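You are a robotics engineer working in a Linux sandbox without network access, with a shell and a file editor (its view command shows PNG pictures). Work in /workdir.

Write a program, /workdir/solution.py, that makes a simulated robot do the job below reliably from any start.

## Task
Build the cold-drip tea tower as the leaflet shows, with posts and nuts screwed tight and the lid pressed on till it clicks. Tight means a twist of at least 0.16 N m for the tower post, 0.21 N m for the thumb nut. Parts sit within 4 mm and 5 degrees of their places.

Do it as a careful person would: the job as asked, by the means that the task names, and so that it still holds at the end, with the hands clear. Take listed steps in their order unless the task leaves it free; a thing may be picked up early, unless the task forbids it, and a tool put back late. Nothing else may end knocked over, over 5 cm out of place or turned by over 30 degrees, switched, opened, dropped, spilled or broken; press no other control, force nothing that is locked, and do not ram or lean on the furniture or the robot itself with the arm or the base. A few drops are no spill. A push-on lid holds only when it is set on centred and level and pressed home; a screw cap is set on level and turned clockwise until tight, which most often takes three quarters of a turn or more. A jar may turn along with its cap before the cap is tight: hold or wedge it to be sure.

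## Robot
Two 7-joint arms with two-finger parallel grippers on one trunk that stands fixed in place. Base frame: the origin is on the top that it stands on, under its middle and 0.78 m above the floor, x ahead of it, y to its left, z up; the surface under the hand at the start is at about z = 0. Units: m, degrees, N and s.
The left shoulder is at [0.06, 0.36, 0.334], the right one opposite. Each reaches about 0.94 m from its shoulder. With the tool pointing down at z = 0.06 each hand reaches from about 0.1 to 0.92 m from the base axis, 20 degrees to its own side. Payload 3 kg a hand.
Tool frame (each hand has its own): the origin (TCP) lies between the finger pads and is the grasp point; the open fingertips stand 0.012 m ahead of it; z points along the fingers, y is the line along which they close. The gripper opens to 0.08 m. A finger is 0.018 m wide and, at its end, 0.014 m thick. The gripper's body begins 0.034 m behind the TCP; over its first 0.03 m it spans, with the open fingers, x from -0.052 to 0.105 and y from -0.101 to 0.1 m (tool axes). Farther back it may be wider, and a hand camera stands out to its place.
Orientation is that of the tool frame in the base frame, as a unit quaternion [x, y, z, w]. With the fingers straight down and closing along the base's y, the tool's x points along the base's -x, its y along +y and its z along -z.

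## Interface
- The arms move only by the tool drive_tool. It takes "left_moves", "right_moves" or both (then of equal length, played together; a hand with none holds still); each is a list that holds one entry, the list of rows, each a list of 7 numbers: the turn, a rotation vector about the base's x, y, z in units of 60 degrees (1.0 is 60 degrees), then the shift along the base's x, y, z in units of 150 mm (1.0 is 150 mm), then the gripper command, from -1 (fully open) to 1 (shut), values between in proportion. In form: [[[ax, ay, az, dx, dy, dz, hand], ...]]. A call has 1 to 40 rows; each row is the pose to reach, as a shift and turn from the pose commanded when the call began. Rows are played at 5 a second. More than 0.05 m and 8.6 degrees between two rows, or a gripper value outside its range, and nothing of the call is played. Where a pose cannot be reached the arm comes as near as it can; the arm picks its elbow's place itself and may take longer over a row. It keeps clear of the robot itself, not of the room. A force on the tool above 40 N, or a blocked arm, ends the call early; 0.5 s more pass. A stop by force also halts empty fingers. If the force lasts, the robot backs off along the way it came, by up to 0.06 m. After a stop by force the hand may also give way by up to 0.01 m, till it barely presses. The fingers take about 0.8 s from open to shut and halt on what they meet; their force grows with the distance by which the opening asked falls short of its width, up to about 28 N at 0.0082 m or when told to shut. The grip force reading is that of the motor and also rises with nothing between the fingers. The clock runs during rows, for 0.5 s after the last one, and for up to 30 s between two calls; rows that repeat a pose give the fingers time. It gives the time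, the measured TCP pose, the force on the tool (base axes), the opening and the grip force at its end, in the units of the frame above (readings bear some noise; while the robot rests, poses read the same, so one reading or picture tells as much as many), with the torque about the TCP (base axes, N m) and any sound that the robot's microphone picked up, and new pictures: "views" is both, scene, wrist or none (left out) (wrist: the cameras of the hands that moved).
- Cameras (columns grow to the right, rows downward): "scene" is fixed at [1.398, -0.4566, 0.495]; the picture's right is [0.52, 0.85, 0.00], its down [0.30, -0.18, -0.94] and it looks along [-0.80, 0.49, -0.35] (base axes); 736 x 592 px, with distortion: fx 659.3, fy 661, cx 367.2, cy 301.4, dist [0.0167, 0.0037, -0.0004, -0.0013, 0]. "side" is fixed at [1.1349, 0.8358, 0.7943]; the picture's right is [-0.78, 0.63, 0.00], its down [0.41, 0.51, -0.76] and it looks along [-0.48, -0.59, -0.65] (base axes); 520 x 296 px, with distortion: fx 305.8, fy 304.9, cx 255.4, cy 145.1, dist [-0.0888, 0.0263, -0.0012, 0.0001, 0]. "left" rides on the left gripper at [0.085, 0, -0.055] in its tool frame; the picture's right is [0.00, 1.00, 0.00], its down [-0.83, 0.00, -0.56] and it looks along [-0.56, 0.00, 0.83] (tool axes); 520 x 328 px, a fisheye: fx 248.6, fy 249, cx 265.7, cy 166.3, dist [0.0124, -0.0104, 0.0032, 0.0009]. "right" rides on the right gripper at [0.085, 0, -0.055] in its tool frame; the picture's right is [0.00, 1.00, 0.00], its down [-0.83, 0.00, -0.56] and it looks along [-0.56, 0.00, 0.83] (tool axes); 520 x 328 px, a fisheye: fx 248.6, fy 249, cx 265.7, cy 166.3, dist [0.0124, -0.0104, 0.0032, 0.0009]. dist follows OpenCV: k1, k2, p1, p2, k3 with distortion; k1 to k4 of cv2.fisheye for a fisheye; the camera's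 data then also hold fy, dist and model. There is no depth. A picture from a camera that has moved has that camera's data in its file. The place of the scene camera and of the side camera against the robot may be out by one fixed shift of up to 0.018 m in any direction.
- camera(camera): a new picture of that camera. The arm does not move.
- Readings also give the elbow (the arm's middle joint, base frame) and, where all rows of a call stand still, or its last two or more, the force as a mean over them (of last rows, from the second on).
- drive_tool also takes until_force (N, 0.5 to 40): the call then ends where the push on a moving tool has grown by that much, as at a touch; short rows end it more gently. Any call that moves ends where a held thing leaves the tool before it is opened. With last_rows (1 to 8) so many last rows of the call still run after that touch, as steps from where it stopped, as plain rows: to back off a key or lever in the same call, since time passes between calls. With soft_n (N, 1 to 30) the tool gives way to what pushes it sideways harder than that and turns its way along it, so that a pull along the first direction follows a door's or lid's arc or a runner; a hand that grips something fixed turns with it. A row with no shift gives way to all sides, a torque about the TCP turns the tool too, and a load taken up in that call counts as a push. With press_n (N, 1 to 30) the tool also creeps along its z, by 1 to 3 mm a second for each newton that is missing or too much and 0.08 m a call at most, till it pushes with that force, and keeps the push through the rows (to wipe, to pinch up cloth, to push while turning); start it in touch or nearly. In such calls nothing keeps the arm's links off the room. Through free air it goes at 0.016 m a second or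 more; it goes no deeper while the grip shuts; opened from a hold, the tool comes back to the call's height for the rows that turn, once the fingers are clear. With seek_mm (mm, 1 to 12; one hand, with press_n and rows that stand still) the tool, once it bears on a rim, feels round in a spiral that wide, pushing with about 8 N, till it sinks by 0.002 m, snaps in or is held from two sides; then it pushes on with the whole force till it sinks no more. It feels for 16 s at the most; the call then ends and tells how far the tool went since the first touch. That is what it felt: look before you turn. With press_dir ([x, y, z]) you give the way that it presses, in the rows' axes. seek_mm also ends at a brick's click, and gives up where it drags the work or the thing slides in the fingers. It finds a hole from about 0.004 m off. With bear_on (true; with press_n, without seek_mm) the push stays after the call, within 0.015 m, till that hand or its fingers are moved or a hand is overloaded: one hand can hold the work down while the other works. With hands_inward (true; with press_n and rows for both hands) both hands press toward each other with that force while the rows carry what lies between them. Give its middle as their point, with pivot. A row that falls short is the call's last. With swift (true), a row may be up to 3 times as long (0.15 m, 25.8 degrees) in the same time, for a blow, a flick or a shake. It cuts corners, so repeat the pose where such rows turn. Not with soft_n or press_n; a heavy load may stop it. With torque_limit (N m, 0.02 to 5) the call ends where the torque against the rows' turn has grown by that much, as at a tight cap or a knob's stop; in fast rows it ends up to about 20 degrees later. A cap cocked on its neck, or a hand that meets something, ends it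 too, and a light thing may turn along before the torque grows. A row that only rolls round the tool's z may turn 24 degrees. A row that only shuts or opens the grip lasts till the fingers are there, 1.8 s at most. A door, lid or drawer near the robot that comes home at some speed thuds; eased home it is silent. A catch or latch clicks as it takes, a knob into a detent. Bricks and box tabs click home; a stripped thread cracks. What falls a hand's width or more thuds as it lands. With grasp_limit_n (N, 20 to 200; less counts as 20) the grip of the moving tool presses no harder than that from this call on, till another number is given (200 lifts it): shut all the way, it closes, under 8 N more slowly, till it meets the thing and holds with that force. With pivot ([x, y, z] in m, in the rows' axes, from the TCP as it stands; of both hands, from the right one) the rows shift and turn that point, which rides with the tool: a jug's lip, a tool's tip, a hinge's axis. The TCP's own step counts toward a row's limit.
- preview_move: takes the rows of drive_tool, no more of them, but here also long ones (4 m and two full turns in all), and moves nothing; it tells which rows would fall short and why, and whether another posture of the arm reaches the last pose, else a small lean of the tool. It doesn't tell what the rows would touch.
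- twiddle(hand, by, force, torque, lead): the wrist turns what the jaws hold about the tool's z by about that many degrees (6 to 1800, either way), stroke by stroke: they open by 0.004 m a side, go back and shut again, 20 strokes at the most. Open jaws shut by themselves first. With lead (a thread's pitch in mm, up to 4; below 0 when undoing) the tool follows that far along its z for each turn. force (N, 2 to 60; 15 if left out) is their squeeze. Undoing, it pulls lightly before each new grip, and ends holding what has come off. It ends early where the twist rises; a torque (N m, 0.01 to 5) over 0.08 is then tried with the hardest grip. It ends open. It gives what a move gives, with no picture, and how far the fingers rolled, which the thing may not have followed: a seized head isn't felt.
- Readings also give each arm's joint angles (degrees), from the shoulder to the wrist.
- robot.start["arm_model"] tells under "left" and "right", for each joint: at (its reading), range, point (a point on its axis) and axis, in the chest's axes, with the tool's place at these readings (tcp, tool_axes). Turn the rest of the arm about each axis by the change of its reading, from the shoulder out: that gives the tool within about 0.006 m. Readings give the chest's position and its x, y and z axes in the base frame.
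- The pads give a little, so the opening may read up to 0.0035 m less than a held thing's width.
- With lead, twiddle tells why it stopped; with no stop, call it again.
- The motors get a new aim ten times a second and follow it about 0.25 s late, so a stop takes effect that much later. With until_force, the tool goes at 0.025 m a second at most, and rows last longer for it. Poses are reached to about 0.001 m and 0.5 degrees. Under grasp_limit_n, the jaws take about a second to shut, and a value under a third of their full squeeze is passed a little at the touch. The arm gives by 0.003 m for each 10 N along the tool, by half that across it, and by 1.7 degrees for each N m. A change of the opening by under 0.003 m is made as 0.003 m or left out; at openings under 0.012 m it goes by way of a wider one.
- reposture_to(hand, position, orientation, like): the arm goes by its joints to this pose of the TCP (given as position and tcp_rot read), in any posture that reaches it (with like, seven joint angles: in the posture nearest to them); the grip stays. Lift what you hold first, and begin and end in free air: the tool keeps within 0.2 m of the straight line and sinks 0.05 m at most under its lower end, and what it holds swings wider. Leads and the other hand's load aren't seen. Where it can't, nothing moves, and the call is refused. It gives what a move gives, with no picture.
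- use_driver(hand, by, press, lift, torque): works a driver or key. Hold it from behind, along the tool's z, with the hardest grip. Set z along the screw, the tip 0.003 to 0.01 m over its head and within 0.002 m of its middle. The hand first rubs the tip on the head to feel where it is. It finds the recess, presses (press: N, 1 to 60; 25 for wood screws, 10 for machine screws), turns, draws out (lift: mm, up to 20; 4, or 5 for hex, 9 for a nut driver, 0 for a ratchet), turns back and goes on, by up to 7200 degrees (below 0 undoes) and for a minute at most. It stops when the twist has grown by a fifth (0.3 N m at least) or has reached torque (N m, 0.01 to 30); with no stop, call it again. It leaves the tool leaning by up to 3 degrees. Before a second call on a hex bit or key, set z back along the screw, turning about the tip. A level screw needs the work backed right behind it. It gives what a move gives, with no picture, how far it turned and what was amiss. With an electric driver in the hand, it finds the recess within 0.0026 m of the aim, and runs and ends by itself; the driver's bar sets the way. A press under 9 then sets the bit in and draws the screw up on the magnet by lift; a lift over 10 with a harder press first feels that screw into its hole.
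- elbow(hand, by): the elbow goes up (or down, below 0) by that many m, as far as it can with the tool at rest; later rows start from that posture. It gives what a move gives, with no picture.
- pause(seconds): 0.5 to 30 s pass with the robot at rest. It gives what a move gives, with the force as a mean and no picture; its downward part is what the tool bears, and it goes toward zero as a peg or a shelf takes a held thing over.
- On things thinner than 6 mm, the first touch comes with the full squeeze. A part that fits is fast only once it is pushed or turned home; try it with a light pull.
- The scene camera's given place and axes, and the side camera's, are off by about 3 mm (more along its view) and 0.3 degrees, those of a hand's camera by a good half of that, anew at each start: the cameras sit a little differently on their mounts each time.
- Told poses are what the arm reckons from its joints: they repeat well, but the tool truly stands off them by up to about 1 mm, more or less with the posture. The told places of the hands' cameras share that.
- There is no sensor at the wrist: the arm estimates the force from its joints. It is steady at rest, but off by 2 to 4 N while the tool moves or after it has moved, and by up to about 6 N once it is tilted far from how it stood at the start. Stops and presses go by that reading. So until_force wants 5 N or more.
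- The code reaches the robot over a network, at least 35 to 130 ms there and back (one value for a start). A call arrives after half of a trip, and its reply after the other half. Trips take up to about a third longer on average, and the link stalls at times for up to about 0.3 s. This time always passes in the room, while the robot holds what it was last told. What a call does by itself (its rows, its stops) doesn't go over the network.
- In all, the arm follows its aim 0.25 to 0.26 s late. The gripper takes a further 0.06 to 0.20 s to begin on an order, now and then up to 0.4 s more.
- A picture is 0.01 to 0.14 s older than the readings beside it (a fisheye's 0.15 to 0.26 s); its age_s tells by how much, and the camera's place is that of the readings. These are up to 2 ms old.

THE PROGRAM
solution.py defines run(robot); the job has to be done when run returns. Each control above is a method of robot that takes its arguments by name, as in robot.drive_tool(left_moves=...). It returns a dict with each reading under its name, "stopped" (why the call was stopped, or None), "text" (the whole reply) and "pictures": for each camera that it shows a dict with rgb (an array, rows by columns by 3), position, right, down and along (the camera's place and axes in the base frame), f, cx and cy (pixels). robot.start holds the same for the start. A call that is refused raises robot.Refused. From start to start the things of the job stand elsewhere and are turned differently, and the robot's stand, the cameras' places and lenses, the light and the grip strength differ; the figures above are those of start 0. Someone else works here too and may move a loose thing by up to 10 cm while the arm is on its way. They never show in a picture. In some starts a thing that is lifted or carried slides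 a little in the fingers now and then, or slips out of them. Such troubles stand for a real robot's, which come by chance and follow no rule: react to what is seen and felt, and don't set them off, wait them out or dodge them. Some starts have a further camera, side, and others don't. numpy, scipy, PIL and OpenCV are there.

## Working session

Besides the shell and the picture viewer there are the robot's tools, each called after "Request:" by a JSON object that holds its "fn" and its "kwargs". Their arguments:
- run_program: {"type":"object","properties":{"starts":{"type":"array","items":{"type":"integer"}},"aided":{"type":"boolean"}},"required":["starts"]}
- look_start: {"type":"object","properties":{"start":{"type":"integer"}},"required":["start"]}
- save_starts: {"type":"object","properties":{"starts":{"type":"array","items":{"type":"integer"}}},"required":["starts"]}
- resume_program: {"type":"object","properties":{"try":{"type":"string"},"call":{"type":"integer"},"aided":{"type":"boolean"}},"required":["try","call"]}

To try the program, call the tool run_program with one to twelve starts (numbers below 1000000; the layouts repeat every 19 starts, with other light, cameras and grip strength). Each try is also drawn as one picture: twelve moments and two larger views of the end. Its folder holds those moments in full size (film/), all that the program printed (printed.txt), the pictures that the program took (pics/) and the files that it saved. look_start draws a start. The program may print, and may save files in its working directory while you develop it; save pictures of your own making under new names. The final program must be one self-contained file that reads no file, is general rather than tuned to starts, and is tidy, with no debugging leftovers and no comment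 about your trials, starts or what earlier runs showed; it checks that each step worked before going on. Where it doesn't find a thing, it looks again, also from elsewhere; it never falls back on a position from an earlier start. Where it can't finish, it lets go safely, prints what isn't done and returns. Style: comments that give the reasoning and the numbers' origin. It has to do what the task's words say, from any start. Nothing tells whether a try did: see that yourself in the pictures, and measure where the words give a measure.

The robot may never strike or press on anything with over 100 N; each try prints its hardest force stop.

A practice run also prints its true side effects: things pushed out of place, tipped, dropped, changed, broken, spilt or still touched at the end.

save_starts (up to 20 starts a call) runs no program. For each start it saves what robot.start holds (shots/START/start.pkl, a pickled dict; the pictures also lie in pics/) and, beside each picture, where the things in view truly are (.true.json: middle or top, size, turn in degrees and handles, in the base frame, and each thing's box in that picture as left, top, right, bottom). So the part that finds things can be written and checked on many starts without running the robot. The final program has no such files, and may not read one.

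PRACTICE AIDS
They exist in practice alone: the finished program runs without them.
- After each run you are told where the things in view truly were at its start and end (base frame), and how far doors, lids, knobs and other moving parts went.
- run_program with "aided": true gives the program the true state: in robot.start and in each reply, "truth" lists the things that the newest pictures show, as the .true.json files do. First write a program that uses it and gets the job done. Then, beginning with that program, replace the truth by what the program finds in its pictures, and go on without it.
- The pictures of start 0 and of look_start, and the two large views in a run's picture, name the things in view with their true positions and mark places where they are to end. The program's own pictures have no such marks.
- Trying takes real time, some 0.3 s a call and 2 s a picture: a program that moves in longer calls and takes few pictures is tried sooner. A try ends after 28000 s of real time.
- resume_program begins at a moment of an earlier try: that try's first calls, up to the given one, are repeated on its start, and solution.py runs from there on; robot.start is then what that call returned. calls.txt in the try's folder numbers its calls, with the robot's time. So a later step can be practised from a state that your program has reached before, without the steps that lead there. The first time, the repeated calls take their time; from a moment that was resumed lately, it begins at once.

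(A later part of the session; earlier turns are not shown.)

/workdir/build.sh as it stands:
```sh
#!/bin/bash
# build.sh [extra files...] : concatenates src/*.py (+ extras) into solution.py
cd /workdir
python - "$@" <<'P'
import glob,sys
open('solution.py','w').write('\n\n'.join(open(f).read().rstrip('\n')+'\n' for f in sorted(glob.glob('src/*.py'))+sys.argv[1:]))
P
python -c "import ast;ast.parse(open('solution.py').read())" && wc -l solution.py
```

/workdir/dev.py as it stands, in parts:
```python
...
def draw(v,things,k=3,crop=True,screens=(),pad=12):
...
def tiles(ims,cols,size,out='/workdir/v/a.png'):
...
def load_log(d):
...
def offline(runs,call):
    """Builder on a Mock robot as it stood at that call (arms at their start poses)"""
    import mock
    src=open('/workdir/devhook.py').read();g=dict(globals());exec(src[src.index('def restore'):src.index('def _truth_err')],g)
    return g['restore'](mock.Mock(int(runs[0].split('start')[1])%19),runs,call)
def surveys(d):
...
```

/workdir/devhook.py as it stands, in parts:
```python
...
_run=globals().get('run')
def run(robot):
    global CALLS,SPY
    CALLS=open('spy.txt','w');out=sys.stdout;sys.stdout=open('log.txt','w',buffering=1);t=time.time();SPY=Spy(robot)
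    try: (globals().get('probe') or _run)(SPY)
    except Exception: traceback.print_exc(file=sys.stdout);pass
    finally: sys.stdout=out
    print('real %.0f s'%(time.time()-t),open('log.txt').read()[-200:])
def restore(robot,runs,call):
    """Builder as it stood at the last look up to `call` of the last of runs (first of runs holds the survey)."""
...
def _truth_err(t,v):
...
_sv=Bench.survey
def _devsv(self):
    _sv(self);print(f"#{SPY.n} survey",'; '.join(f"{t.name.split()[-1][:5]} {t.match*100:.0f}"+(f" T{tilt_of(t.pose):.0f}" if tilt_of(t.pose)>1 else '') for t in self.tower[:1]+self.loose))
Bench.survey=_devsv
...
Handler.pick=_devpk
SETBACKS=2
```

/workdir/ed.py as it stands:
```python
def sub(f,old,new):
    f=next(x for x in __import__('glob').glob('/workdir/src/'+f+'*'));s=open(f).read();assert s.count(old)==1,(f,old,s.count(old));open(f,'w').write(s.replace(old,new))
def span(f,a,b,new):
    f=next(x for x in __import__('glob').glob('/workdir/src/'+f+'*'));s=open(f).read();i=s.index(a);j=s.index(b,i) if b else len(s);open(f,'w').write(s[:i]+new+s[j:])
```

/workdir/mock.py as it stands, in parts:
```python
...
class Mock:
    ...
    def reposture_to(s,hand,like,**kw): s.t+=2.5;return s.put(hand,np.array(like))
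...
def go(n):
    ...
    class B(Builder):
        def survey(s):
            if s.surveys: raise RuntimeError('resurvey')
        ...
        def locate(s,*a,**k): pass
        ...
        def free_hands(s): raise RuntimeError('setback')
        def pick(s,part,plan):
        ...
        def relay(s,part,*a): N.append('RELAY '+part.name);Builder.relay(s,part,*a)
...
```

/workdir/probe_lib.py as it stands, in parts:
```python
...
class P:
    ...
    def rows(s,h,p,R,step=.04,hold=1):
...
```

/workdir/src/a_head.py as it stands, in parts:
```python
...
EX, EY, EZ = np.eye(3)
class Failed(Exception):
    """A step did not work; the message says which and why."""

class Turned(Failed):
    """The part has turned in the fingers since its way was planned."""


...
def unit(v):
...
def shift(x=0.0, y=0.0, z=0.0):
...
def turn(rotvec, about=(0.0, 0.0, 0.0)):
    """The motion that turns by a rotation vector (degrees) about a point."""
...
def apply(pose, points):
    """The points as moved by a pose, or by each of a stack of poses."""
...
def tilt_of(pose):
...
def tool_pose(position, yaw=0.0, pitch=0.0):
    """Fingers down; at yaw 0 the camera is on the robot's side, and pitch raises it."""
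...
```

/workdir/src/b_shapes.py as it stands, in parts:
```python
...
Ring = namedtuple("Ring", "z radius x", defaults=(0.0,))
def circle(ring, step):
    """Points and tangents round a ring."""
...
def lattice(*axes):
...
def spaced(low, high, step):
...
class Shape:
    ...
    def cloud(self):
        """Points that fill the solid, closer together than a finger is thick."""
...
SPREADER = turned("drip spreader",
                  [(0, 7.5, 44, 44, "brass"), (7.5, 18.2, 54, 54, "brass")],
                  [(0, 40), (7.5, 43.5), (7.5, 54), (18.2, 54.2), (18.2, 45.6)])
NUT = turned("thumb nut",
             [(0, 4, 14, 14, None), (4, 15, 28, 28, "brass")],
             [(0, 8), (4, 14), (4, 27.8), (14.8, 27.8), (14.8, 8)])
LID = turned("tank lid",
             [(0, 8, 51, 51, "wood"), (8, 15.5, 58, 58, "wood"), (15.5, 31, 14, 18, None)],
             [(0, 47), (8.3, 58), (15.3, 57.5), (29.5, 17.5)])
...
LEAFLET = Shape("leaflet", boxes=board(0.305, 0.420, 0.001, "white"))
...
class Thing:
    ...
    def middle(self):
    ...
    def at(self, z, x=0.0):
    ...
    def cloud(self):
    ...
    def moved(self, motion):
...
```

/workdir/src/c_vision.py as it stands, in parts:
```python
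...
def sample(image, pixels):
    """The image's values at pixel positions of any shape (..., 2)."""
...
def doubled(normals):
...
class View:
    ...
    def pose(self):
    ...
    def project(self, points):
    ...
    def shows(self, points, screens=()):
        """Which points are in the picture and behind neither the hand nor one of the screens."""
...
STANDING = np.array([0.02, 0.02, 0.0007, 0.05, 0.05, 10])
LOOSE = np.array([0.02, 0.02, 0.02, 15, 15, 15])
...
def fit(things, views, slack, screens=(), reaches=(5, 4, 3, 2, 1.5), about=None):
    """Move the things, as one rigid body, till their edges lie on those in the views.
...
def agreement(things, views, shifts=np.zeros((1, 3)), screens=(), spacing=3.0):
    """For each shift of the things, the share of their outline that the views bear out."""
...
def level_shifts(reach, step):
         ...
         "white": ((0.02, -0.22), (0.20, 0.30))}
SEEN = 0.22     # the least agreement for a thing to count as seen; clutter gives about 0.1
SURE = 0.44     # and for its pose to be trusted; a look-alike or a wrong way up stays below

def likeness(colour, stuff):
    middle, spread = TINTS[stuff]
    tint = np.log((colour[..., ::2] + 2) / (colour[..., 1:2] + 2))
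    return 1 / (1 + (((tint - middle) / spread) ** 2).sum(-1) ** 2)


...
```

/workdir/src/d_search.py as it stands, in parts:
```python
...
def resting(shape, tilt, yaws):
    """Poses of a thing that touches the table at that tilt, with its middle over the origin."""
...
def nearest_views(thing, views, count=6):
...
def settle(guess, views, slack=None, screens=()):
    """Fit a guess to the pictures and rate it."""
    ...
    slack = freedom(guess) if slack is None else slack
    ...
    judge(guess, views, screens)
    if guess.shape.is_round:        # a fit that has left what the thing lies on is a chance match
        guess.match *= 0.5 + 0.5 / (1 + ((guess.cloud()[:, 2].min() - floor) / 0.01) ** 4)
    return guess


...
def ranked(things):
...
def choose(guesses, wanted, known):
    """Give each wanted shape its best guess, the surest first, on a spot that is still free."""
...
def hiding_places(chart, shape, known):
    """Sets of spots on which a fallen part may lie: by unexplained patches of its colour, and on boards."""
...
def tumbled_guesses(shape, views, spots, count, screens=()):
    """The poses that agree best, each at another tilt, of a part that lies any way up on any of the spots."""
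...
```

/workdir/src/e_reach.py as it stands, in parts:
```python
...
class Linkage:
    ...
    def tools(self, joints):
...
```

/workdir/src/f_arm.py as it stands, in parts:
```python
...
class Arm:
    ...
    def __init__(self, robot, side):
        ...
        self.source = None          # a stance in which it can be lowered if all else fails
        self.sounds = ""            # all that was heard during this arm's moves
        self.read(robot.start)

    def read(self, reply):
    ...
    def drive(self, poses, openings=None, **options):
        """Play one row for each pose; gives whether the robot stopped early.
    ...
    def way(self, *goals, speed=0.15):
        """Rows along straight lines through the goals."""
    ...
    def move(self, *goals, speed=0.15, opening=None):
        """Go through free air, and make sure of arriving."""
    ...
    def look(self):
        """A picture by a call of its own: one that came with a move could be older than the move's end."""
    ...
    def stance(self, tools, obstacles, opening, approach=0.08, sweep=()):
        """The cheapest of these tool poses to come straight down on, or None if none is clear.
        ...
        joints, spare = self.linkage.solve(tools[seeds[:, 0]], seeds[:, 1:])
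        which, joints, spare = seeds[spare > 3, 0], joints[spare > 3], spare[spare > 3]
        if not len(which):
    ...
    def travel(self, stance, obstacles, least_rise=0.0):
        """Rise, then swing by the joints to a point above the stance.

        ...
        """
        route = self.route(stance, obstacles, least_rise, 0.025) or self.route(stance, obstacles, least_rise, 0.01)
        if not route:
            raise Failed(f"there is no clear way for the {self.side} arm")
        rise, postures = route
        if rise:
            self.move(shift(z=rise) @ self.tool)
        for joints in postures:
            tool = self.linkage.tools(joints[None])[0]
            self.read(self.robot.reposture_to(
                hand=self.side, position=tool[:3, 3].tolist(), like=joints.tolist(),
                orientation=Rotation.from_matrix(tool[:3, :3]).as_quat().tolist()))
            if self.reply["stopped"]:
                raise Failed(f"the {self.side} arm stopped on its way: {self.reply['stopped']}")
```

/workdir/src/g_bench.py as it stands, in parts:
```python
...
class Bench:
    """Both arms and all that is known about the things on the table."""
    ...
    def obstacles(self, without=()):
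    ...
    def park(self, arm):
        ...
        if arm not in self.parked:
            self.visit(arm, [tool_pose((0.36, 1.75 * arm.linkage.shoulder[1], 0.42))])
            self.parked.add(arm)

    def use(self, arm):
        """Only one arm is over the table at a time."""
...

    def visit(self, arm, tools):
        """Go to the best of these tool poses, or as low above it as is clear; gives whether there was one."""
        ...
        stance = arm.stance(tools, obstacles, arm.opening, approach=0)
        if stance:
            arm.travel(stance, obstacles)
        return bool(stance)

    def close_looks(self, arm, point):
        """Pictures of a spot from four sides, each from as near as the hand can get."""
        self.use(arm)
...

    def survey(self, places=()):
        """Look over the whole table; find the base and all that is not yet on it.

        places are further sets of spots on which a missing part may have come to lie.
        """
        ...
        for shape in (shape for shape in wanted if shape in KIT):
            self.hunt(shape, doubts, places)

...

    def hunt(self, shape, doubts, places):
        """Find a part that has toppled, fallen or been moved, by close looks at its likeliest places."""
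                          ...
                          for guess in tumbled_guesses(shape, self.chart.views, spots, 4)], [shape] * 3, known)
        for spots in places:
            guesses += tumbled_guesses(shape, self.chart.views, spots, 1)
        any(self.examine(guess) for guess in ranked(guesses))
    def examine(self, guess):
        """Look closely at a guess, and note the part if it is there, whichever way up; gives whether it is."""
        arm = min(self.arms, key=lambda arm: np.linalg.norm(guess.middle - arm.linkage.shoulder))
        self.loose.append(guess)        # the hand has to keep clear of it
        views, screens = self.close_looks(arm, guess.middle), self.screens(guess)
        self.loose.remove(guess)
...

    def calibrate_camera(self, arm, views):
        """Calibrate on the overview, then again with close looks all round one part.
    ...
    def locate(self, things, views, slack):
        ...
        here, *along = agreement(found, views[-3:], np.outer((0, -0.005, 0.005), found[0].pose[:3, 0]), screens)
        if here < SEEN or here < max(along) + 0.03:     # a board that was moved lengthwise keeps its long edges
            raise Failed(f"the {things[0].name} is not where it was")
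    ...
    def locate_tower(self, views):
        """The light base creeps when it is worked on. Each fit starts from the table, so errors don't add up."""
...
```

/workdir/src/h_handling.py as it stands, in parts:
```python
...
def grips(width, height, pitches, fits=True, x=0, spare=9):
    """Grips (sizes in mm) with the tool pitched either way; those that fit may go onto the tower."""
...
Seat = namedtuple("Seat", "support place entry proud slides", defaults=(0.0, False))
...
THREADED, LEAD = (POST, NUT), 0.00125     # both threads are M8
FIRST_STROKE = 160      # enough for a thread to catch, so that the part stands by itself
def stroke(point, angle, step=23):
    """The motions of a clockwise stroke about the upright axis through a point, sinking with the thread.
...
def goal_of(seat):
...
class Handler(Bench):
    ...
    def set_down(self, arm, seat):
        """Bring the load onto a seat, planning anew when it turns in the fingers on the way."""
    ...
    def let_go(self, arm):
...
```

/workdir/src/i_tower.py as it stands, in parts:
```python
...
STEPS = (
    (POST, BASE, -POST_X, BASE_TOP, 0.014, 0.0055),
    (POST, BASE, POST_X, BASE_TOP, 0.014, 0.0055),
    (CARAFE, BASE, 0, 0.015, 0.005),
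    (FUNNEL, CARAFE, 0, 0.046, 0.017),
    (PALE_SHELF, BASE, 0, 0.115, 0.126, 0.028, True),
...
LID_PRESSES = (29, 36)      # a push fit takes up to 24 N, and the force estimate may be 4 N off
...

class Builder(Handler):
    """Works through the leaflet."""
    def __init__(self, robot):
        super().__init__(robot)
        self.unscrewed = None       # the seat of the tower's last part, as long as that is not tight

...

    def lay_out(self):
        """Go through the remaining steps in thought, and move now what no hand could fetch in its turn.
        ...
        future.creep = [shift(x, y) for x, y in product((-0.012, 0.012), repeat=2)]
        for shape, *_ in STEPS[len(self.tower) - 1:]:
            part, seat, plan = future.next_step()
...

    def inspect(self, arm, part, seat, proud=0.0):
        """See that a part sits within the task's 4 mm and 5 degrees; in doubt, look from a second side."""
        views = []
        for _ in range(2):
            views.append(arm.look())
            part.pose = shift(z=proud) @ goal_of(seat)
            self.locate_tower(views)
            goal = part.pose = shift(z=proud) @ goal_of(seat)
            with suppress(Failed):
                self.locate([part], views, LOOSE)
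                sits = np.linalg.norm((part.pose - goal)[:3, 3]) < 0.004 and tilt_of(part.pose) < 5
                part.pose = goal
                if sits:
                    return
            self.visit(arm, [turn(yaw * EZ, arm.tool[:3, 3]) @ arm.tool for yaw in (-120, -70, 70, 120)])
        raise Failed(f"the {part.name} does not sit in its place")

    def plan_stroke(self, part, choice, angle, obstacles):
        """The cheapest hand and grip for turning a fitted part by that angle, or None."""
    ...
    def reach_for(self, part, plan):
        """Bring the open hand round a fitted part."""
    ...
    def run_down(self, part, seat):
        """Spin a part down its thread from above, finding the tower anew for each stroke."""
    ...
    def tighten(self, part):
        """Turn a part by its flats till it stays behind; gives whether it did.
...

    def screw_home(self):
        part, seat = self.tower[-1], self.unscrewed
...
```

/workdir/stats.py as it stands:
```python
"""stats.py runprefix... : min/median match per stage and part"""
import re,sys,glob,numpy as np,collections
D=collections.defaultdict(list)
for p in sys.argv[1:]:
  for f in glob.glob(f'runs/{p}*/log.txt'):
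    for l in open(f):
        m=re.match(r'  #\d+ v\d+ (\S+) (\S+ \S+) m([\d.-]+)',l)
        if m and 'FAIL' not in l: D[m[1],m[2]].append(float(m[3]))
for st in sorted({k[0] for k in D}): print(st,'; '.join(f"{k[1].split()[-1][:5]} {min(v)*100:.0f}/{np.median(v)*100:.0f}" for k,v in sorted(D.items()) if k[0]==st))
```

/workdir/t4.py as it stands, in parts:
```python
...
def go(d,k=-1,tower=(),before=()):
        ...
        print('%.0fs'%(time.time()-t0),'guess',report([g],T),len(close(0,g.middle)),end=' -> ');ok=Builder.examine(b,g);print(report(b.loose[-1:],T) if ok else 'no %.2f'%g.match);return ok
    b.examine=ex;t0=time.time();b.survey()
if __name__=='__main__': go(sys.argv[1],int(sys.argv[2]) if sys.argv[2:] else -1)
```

```bash
cd /workdir && python - <<'E'
from ed import *
sub('b_','''[(0, 4, 14, 14, None), (4, 15, 28, 28, "brass")],
             [(0, 8), (4, 14), (4, 27.8), (14.8, 27.8)''','''[(0, 4, 17.5, 17.5, None), (4, 15, 27.5, 27.5, "brass")],
             [(0, 8), (0, 17.5), (4, 27.4), (14.8, 27.6)''')
span('d_','    if guess.shape.is_round:        # a fit','    return guess','''    if guess.shape.is_round:        # a fit that has left its support, or sunk into the table, is a chance match
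        lowest = guess.cloud()[:, 2].min()
        guess.match *= 0.5 + 0.5 / (1 + ((lowest - floor) / 0.01) ** 4 + (min(lowest, 0) / 0.004) ** 4)
''')
sub('a_','''class Turned(Failed):''','''class NoWay(Failed):
    """No clear way was found for an arm; nothing has moved."""


class Turned(Failed):''')
sub('f_','''        self.sounds = ""  ''','''        self.dead_ends = []         # postures to which no way was found
        self.sounds = ""  ''')
sub('f_','''        which, joints, spare = seeds[spare > 3, 0]''','''        for posture in self.dead_ends:
            spare[np.abs(joints - posture).max(1) < 15] = -1
        which, joints, spare = seeds[spare > 3, 0]''')
span('f_','        if not route:',None,'''        if not route:
            self.dead_ends.append(stance.joints)
            raise NoWay(f"there is no clear way for the {self.side} arm")
        rise, postures = route
        if rise:
            self.move(shift(z=rise) @ self.tool)
        for joints in postures:
            self.take_posture(joints)

    def take_posture(self, joints):
        """A swing that the robot refuses is made in halves, and a short one by rows."""
        tool = self.linkage.tools(joints[None])[0]
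        try:
            self.read(self.robot.reposture_to(
                hand=self.side, position=tool[:3, 3].tolist(), like=joints.tolist(),
                orientation=Rotation.from_matrix(tool[:3, :3]).as_quat().tolist()))
        except self.robot.Refused:
            if np.abs(joints - self.joints).max() < 25:
                self.move(tool)
            else:
                self.take_posture((self.joints + joints) / 2)
                self.take_posture(joints)
        if self.reply["stopped"]:
            raise Failed(f"the {self.side} arm stopped on its way: {self.reply['stopped']}")
''')
sub('f_','''    def take_posture(self, joints):
        """A swing that the robot refuses is made in halves, and a short one by rows."""''','''    def take_posture(self, joints, halvings=3):
        """A swing that the robot refuses is made in halves, and in the end by rows."""''')
sub('f_','''            if np.abs(joints - self.joints).max() < 25:
                self.move(tool)
            else:
                self.take_posture((self.joints + joints) / 2)
                self.take_posture(joints)
''','''            if halvings:
                self.take_posture((self.joints + joints) / 2, halvings - 1)
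                self.take_posture(joints, halvings - 1)
            else:
                self.move(tool)
''')
sub('g_','''        if stance:
            arm.travel(stance, obstacles)
        return bool(stance)
''','''        if stance:
            with suppress(NoWay):
                arm.travel(stance, obstacles)
                return True
        return False
''')
sub('g_','''            self.visit(arm, [tool_pose((0.36, 1.75 * arm.linkage.shoulder[1], 0.42))])
''','''            if not self.visit(arm, [tool_pose((0.36, 1.75 * arm.linkage.shoulder[1], 0.42))]):
                raise Failed(f"the {arm.side} arm cannot be sent aside")
''')
sub('g_','''    def survey(self, places=()):''','''    def survey(self, places):''')
sub('g_','''places are further sets of spots on which a missing part may have come to lie.''','''places gives, by shape, further spots on which a missing part may have come to lie.''')
sub('g_','''        for spots in places:
            guesses += tumbled_guesses(shape, self.chart.views, spots, 1)''','''        if shape in places:
            guesses += tumbled_guesses(shape, self.chart.views, places[shape], 1, self.screens(self.tower[0]))''')
sub('g_','''        arm = min(self.arms, key=lambda arm: np.linalg.norm(guess.middle - arm.linkage.shoulder))
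        self.loose.append(guess)        # the hand has to keep clear of it
        views, screens = self.close_looks(arm, guess.middle), self.screens(guess)''','''        self.loose.append(guess)        # the hand has to keep clear of it
        views, screens = self.close_looks(self.nearer_arm(guess), guess.middle), self.screens(guess)''')
sub('g_','''    def visit(self''','''    def nearer_arm(self, thing):
        return min(self.arms, key=lambda arm: np.linalg.norm(thing.middle - arm.linkage.shoulder))

    def visit(self''')
span('i_','        self.unscrewed = None       # the seat','    def lay_out(','''        self.unfastened = None      # the seat of the tower's last part, till that is screwed or pressed home

    def next_seat(self):
        """The shape of the part that goes on next, and its seat."""
        shape, under, x, z, *rest = STEPS[len(self.tower) - 1]
        return shape, Seat(next(part for part in self.tower if part.shape is under), shift(x, 0, z), *rest)

    def next_part(self):
        """The loose part that goes on next and the plan to get it there; it needs none if it has fallen into place."""
        shape, seat = self.next_seat()
        parts = [thing for thing in self.loose if thing.shape is shape]
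        for part in parts:
            if is_seated(part, seat):
                return part, None
        for part in parts:
            if plan := self.plan(part, seat, fitting=True):
                return part, plan
        return (parts[0] if parts else None), None

    def take_stock(self):
        """Survey the table, and the seat onto which the part last carried may have fallen; then lay out."""
        places = {}
        if 0 < len(self.tower) <= len(STEPS):
            shape, seat = self.next_seat()
            side = spaced(-0.016, 0.016, 0.004)
            places[shape] = apply(goal_of(seat), lattice(side, side, spaced(0, seat.entry, 0.004)))
        self.survey(places)
        self.lay_out()

''')
span('i_','        for shape, *_ in STEPS[len(self.tower) - 1:]:','    def inspect(','''        while len(future.tower) <= len(STEPS):
            (shape, seat), (part, plan) = future.next_seat(), future.next_part()
            future.loose = [thing for thing in future.loose if thing is not part]
            self.loose.sort(key=lambda thing: thing is part)    # so twins are taken in this order later
            if part and not plan and not is_seated(part, seat):
                self.relay(part, future, seat)
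            future.tower = [*future.tower, Thing(shape, goal_of(seat))]

    def fit_next(self):
        """Fetch the next part, set it on its seat and see that it sits there."""
        (shape, seat), (part, plan) = self.next_seat(), self.next_part()
        if plan:
            arm = plan.arm
            self.pick(part, plan)
            self.set_down(arm, seat)
            if shape in THREADED:
                arm.move(*stroke(arm.tool[:3, 3], FIRST_STROKE) @ arm.tool)
            self.let_go(arm)
        elif part and not is_seated(part, seat):
            raise Failed(f"no hand can get the {shape.name} to its place")
        else:       # it has fallen into its place; if it is nowhere to be seen, the tower may hide it there
            part = part or Thing(shape, goal_of(seat))
            arm = self.nearer_arm(part)
            self.use(arm)
            self.visit(arm, [tool_pose(part.at(shape.height + seat.entry + 0.06), yaw) for yaw in range(0, 360, 30)])
        self.inspect(arm, part, seat, 0 if seat.slides else seat.proud)
        self.loose = [thing for thing in self.loose if thing is not part]
        self.tower.append(part)
        self.unfastened = seat if shape in (*THREADED, LID) else None

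''')
sub('i_','''class Builder(Handler):''','''def is_seated(part, seat):
    """Whether a part sits as it should when a hand has just let go of it."""
    return sits(part, shift(z=0 if seat.slides else seat.proud) @ goal_of(seat))


def sits(part, goal):
    """The task allows 4 mm and 5 degrees."""
    return np.linalg.norm((part.pose - goal)[:3, 3]) < 0.004 and tilt_of(part.pose) < 5


class Builder(Handler):''')
span('i_','    def inspect(','    def plan_stroke(','''    def inspect(self, arm, part, seat, proud=0.0):
        """See that a part sits in its place; in doubt, look from a second side."""
        views = []
        for _ in range(2):
            views.append(arm.look())
            part.pose = shift(z=proud) @ goal_of(seat)
            self.locate_tower(views)
            goal = part.pose = shift(z=proud) @ goal_of(seat)
            with suppress(Failed):
                self.locate([part], views, LOOSE)
                well, part.pose = sits(part, goal), goal
                if well:
                    return
            self.visit(arm, [turn(yaw * EZ, arm.tool[:3, 3]) @ arm.tool for yaw in (-120, -70, 70, 120)])
        raise Failed(f"the {part.name} is not seen in its place")

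''')
span('i_','    def screw_home(','def run(','''    def screw_home(self, part, seat):
        for _ in range(3):
            self.run_down(part, seat)
            if self.tighten(part):
                return
        raise Failed(f"the {part.name} does not get tight")

    def press_home(self, lid, seat):
        """Push the lid on with a fingertip on either side of its knob, which leaves it free to centre itself."""
        plan = self.plan_stroke(lid, grips(17.5, 31, [0], spare=5), 1, self.obstacles())
        self.reach_for(lid, plan)
        arm = plan.arm
        for press in LID_PRESSES:
            arm.drive(arm.way(shift(z=-0.035) @ plan.stance.tool, speed=0.008), until_force=press)
            arm.move(plan.stance.tool, speed=0.05)
            if any(click in hand.sounds for click, hand in product(("click", "snap"), self.arms)):
                self.let_go(arm)
                return self.inspect(arm, lid, seat)
        raise Failed("the tank lid does not click")

    def fasten(self):
        part = self.tower[-1]
        (self.press_home if part.shape is LID else self.screw_home)(part, self.unfastened)
        self.unfastened = None

    def work_left(self):
        left = [f"fit the {shape.name}" for shape, *_ in STEPS[max(len(self.tower) - 1, 0):]]
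        return [f"fasten the {self.tower[-1].name}", *left] if self.unfastened else left

    def build(self, troubles):
        """Take step after step. After a failure nothing that was known is trusted: all is looked for anew."""
        setbacks = 0
        while self.work_left() and setbacks < SETBACKS:
            try:
                if setbacks:
                    self.free_hands()
                if setbacks or not self.tower:
                    self.take_stock()
                if self.unfastened:
                    self.fasten()
                else:
                    self.fit_next()
                setbacks = 0
            except troubles as trouble:
                print(f"Setback: {trouble}.")
                setbacks += 1


''')
s=open('devhook.py').read()
s=s.replace("def _devsv(self):\n    _sv(self)","def _devsv(self,*a):\n    _sv(self,*a)").replace("SETBACKS=2","SETBACKS=4")
s+='''_ex=Bench.examine
def _devex(self,g):
    s=f"{g.name} {g.middle.round(3)} T{tilt_of(g.pose):.0f} m{g.match:.2f}";ok=_ex(self,g);t=self.loose[-1] if ok else g
    v=type('v',(),dict(truth=[x for x in self.nearer_arm(g).reply.get('truth',[]) if 'tilt' in x]))
    print(f"#{SPY.n} EXAMINE {s} -> {ok} T{tilt_of(t.pose):.0f} m{t.match:.2f}{_truth_err(t,v)}");return ok
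Bench.examine=_devex
'''
open('devhook.py','w').write(s)
E
sed -i 's/b.survey()/b.survey({})/' t4.py; sed -i 's/def survey(s):/def survey(s,places):/' mock.py; python t4.py 020_start11; cat > t5.py <<'E'
from dev import *
# false-positive check of inspect: next part looked for on its (empty) seat in the previous part's inspect view
for d in('015_start11','015_start0','015_start15'):
  o=[]
  for v in load_log(d):
    if v.tag[0]=='inspect' and v.tag[1]=='fit_next' and len(v.tower)<13:
        b=Builder.__new__(Builder);b.tower=list(v.tower);b.loose=[];b.arms=[]
        sh,seat=b.next_seat();b.tower.append(Thing(sh,goal_of(seat)));sh,seat=b.next_seat();g=shift(z=0 if seat.slides else seat.proud)@goal_of(seat);p=Thing(sh,g)
        try: b.locate([p],[v],LOOSE);o.append((sh.name,round(float(p.match),2),bool(sits(p,g))))
        except Failed: pass
  print(o)
E
python t5.py
```

```text
48s guess cara 53 [-2,1,0 T89/90] 1 -> cara 51 [4,9,18 T147/90]
49s guess funn 61 [-3,2,-2 T0/180] 4 -> funn 55 [-1,1,0 T179/180]
53s guess ston 26 [0,-5,4 T0/115] 1 -> no 0.12
69s guess ston 69 [-1,-1,-1 T121/115] 1 -> ston 46 [-3,-2,-1 T114/115]
70s guess spre 81 [-1,0,0 T0/180] 4 -> spre 64 [0,0,0 T179/180]
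73s guess nut 82 [-1,0,-1 T0/180] 4 -> nut 66 [0,-1,0 T179/180]
75s guess nut 76 [-2,1,-1 T0/180] 2 -> nut 56 [-1,1,-1 T175/180]
76s guess lid 27 [-1,-1,-2 T0/141] 4 -> lid 46 [0,-1,0 T139/141]
[('tea carafe', 0.34, False), ('steel funnel', 0.34, False), ('filter stone', 0.28, False), ('drip spreader', 0.37, False), ('tank lid', 0.41, False)]
[('steel funnel', 0.32, False), ('filter stone', 0.26, False), ('drip spreader', 0.32, False), ('tank lid', 0.32, False)]
[('tea carafe', 0.31, False), ('steel funnel', 0.35, False), ('filter stone', 0.22, False), ('tank lid', 0.3, False)]
```

```bash
cd /workdir && cat > t5.py <<'E'
from dev import *
V=load_log('020_start11');vs=V[35:39];R=[]
t=next(t for t in vs[0].truth if t['name']==LID.name);g=ranked(tumbled_guesses(LID,vs,np.array([*t['centre'][:2],0])+level_shifts(.018,.002),11))[0]
for z in (0,1,2,3,4,6,8.3,15.3):
    sc={}
    for d in np.arange(40,62,.5):
        p,tg=circle(Ring(z/1e3,d/2e3),.001);p=apply(g.pose,p);tg=tg@g.pose[:3,:3].T;a=[]
        for v in vs:
            ok=v.shows(p,[g]);al=unit(v.project(p+1e-4*tg)-v.project(p));a+=list((sample(v.edges,v.project(p))*-doubled(al)).sum(1)[ok])
        sc[d]=np.mean(a) if a else 0
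    print('z',z,[(float(d),round(float(s),2)) for d,s in sc.items() if s>.3 and s>=max(sc.get(d-.5,0),sc.get(d+.5,0))])
E
python t5.py
```

```text
z 0 [(46.5, 0.57)]
z 1 []
z 2 []
z 3 [(51.0, 0.33)]
z 4 [(51.0, 0.4)]
z 6 [(50.5, 0.35)]
z 8.3 [(45.5, 0.59), (50.5, 0.53), (57.5, 0.47)]
z 15.3 [(56.5, 0.87)]
```

```bash
cd /workdir && python - <<'E'
from ed import *
span('c_','SEEN = 0.22','\n\ndef likeness','''# Agreements: clutter gives about 0.1, a look-alike or a wrong way up 0.2 to 0.4, the thing itself 0.4 to 0.8.
SEEN, LIKELY, SURE = 0.22, 0.32, 0.44
''')
span('g_','    def hunt(','    def calibrate_camera(','''    def suspects(self, shape, doubts, places):
        """Guesses for a part that has toppled, fallen or been moved: the chart's first, then in any pose."""
        for guess in doubts:
            if guess.shape is shape and guess in self.loose:
                self.loose.remove(guess)
                yield guess
        known = self.tower + [thing for thing in self.loose if thing.match > SURE or thing.shape in (LEAFLET, shape)]
        guesses = choose([guess for spots in hiding_places(self.chart, shape, known)
                          for guess in tumbled_guesses(shape, self.chart.views, spots, 4)], [shape] * 3, known)
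        if shape in places:
            guesses += tumbled_guesses(shape, self.chart.views, places[shape], 1, self.screens(self.tower[0]))
        yield from ranked(guesses)

    def hunt(self, guesses):
        """Look closely at one guess after the other till the part is found."""
        found = []
        for guess in guesses:
            found += self.examine(guess)
            if any(thing.match > SURE for thing in found):
                break
        self.loose += [thing for thing in ranked(found)[:1] if thing.match > LIKELY]

    def examine(self, guess):
        """The guess and its part in all other tilts there, fitted to close pictures and rated."""
        self.loose.append(guess)        # the hand has to keep clear of it
        views = self.close_looks(self.nearer_arm(guess), guess.middle)
        self.loose.remove(guess)
        views += nearest_views(guess, self.chart.views, 4 - len(views))
        spots = np.append(guess.middle[:2], guess.cloud()[:, 2].min()) + level_shifts(0.018, 0.002)
        screens = self.screens(guess)
        return [settle(guess, views, LOOSE, screens), *tumbled_guesses(guess.shape, views, spots, 11, screens)]

''')
sub('g_','self.hunt(shape, doubts, places)','self.hunt(self.suspects(shape, doubts, places))')
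sub('g_','if here < SEEN or','if here < LIKELY or')
s=open('devhook.py').read()
s=s.replace("ok=_ex(self,g);t=self.loose[-1] if ok else g","ok=_ex(self,g);t=ranked(ok)[0];r=next((x for x in ranked(ok) if abs(tilt_of(x.pose)-tilt_of(t.pose))>30),t)").replace("-> {ok} T{tilt_of(t.pose):.0f} m{t.match:.2f}","-> T{tilt_of(t.pose):.0f} m{t.match:.2f} (T{tilt_of(r.pose):.0f} m{r.match:.2f})")
open('devhook.py','w').write(s)
E
cat > p1.py <<'E'
def probe(robot):
    b=restore(robot,['015_start11','016_start11','017_start11'],191);b.parked=set();robot.n=372
    for a in b.arms: a.load=None;a.asked=a.opening
    b.take_stock()
E
./build.sh devhook.py p1.py; tail -1 runs/020_start11/calls.txt | cut -c1-80
```

```text
2070 solution.py
372 697.6 s drive_tool
```

Request:
{"fn": "resume_program", "kwargs": {"try": "020_start11", "call": 372, "aided": true}}

```text
start 11: the program ran to its end; ended at 1369 s after 267 calls; force stops 1, the hardest at 40 N; side effects: none; picture: runs/021_start11/film.png
truly, at the start (base frame, m): tower base middle [0.528, 0.136, 0.017], turned 84.0 degrees; pale shelf middle [0.629, 0.423, 0.017], turned -106.0 degrees; dark shelf middle [0.494, 0.489, 0.014], turned -79.0 degrees; tea carafe middle [0.597, -0.104, 0.031], turned 109.0 degrees; steel funnel middle [0.553, -0.224, 0.014], turned 107.0 degrees; leaf chamber middle [0.445, -0.187, 0.048], turned 92.0 degrees; filter stone middle [0.625, -0.367, 0.019], turned 147.0 degrees; drip spreader middle [0.661, -0.244, 0.009], turned 127.0 degrees; water tank middle [0.393, 0.006, 0.052], turned -173.0 degrees; tower post middle [0.448, -0.312, 0.115], turned 92.0 degrees; thumb nut middle [0.527, -0.134, 0.008], turned -79.0 degrees; tower post middle [0.447, -0.257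, 0.115], turned 92.0 degrees; thumb nut middle [0.658, 0.217, 0.008], turned 131.0 degrees; tank lid middle [0.654, 0.001, 0.016], turned 45.0 degrees; shelf rest middle [0.55, 0.37, 0.006], turned 90.0 degrees; linen napkin middle [0.594, -0.552, 0.016], its own corners [[0.579, -0.573, 0.001], [0.607, -0.482, 0.001], [0.553, -0.459, 0.024], [0.545, -0.682, 0.002]], 30% lying open
truly, at the end (base frame, m): tower base middle [0.528, 0.136, 0.017], turned 84.0 degrees; pale shelf middle [0.629, 0.423, 0.017], turned -106.0 degrees; dark shelf middle [0.494, 0.489, 0.014], turned -79.0 degrees; tea carafe middle [0.599, -0.341, 0.031], turned -71.0 degrees; steel funnel middle [0.361, -0.639, 0.014], turned 68.0 degrees; leaf chamber middle [0.445, -0.187, 0.048], turned 92.0 degrees; filter stone middle [0.6, -0.039, 0.019], turned -129.0 degrees; drip spreader middle [0.659, 0.259, 0.009], turned 117.0 degrees; water tank middle [0.393, 0.006, 0.052], turned -173.0 degrees; tower post middle [0.448, -0.312, 0.115], turned 92.0 degrees; thumb nut middle [0.53, -0.158, 0.008], turned 170.0 degrees; tower post middle [0.447, -0.257, 0.115], turned 92.0 degrees; thumb nut middle [0.359, 0.2, 0.008], turned -134.0 degrees; tank lid middle [0.662, -0.1, 0.016], turned -134.0 degrees; parts block middle [0.445, -0.202, 0.017], turned 92.0 degrees; tasting bowl middle [0.29, 0.54, 0.015], turned 90.0 degrees
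real 735 s 1 
  #634 v84 hold tank lid m0.31 slip[ 2.6  0.5 -3.6] piv[-0.1 -0.8 -0. ] err[-0.5  0.  -0.4] trueT1 
  #637 v85 hold tank lid m0.32 slip[ 0.5 -0.2 -0.5] piv[-0. -1. -0.] err[-0.5 -0.  -0.3] trueT0
```

```bash
cd /workdir; grep -v "^  #" runs/021_start11/log.txt | cut -c1-250
```

```text
#411 EXAMINE tea carafe [0.428 0.247 0.028] T89 m0.53 -> T90 m0.51 (T57 m0.17) err[-2.3  0.4  0.9] trueT90
#419 EXAMINE steel funnel [0.65  0.14  0.012] T0 m0.61 -> T179 m0.60 (T146 m0.22) err[-0.7  0.4 -0. ] trueT180
#428 EXAMINE filter stone [ 0.53  -0.072  0.011] T124 m0.53 -> T114 m0.47 (T58 m0.37) err[-0.9 -1.2  0.5] trueT115
#436 EXAMINE drip spreader [ 0.6   -0.22   0.009] T0 m0.80 -> T180 m0.48 (T6 m0.37) err[-0.2  0.2  0.6] trueT180
#444 EXAMINE thumb nut [ 0.663 -0.168  0.007] T0 m0.82 -> T21 m0.48 (T179 m0.48) err[ 1.  -1.7  0.3] trueT180
#453 EXAMINE thumb nut [0.358 0.201 0.007] T0 m0.77 -> T180 m0.63 (T21 m0.54) err[-0.6 -0.  -0.5] trueT180
#461 EXAMINE tank lid [0.673 0.037 0.016] T0 m0.30 -> T140 m0.56 (T37 m0.31) err[0.  0.  0.4] trueT141
#461 survey base 0; leafl 26 T60; teapo 0; shelf 90 T7; shelf 78 T4; block 78; tank 78; bowl 76; bowl 74; bowl 73; chamb 42; post 42; post 41; beake 29; caraf 51 T90; funne 60 T179; stone 47 T114; sprea 48 T180; nut 48 T21; nut 63 T180; lid 56 T140
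#461 PICK relay tea carafe [0.428 0.246 0.029] right pitch60 h54 cost10.3
#485 PICK relay steel funnel [0.653 0.136 0.014] left pitch180 h12 cost1.3
#520 PICK relay filter stone [ 0.531 -0.072  0.015] right pitch120 h3 cost2.1
#552 PICK relay drip spreader [ 0.601 -0.22   0.01 ] right pitch180 h4 cost1.9
#586 PICK relay thumb nut [ 0.665 -0.17   0.008] right pitch15 h17 cost2.2
#606 PICK relay tank lid [0.673 0.039 0.018] left pitch180 h9 cost1.8
```

```bash
cd /workdir && grep -n "40 N\|above\|refus\|blocked" runs/021_start11/spy.txt | cut -c1-420; grep -A12 "^#586" runs/021_start11/log.txt | cut -c1-130 | head -8; cat > t5.py <<'E'
from dev import *
V=load_log('021_start11');C=[v for v in V if 'close_looks' in v.tag];print(len(C));ims=[]
for sh,vs in((SPREADER,C[12:16]),(NUT,C[16:20]),(NUT,C[20:24])):
    t=min((t for t in vs[0].truth if t['name']==sh.name),key=lambda t:np.linalg.norm(t['centre']-vs[0].eye))
    G=tumbled_guesses(sh,vs,np.array([*t['centre'][:2],0])+level_shifts(.018,.002),11)
    print(sh.name,[(int(tilt_of(g.pose)),round(float(g.match),2),round(float(agreement([g],vs)[0]),2),round(g.cloud()[:,2].min()*1e3)) for g in ranked(G)[:5]])
    th=Thing(sh,shift(*t['centre'][:2])@resting(sh,180,[0])[0]);fit([th],vs,STANDING,reaches=(3,2));print([round(float(agreement([th],[v])[0]),2) for v in vs])
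    ims+=[draw(v,[th],k=4,pad=6) for v in vs]
tiles(ims,6,200)
E
python t5.py
```

```text
266:#638 t1368 set_fingers<let_go<leave<relay r [0.6615, -0.1006, 0.0286] F[-1.0, -0.1, -0.4] T[-0.1, -0.35, -0.2] w0.0289 g0.1 q[23, 44, 0, 101, -1, 35, -75] {'stopped': 'stopped in row 1 (right hand): the force on the tool passed its limit at 40 N (the readings are from after the stop); the commanded pose is now the measured one', 'stops so far': '1, the hardest at 40 N', 'stopped in row 1 (right hand)': 'the force
267:#639 t1369 move<let_go<leave<relay r [0.6612, -0.1014, 0.0884] F[-0.7, -0.8, -0.4] T[-0.17, -0.25, -0.14] w0.0289 g0.0 q[23, 37, 0, 103, -2, 40, -75] {'stops so far': '1, the hardest at 40 N'}
#586 PICK relay thumb nut [ 0.665 -0.17   0.008] right pitch15 h17 cost2.2
  #590 v72 pick thumb nut m0.62/0.25 d[-2.8  2.4 -5.1] T16.1 err[-1.3  0.2 -4.5] trueT180 
  #592 v73 pick thumb nut m0.51/0.20 d[ 0.4 -1.   1.6] T11.9 err[-0.4 -1.  -2.8] trueT180 
  #597 v74 hold thumb nut m0.28 slip[2.  1.  9.8] piv[ -0.  -60.2   0. ] err[-5.2  3.7 -8.7] trueT180 
  #599 v75 hold thumb nut m0.49 slip[-0.2 -0.5  0.5] piv[0.  0.6 0. ] err[ -1.6   0.8 -11.2] trueT131 
  #601 v76 hold thumb nut m0.37 slip[-0.5 -0.1  0.2] piv[0.  0.5 0. ] err[ -1.5   1.3 -11.8] trueT132 
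  #604 v77 hold thumb nut m0.34 slip[-0.  -0.   0.2] piv[0.  0.3 0. ] err[ -1.5   0.2 -12. ] trueT133 
#606 PICK relay tank lid [0.673 0.039 0.018] left pitch180 h9 cost1.8
28
drip spreader [(179, 0.48, 0.64, 0), (6, 0.36, 0.46, -4), (159, 0.36, 0.42, -3), (17, 0.32, 0.33, -1), (31, 0.2, 0.22, -1)]
[0.56, 0.74, 0.5, 0.67]
thumb nut [(21, 0.49, 0.5, -2), (179, 0.49, 0.63, 0), (163, 0.43, 0.48, -1), (29, 0.41, 0.47, 0), (0, 0.38, 0.56, -4)]
[0.56, 0.63, 0.54, 0.63]
thumb nut [(179, 0.63, 0.64, 0), (174, 0.58, 0.6, -1), (18, 0.55, 0.58, -2), (24, 0.52, 0.53, -1), (1, 0.47, 0.63, -4)]
[0.62, 0.61, 0.59, 0.54]
```

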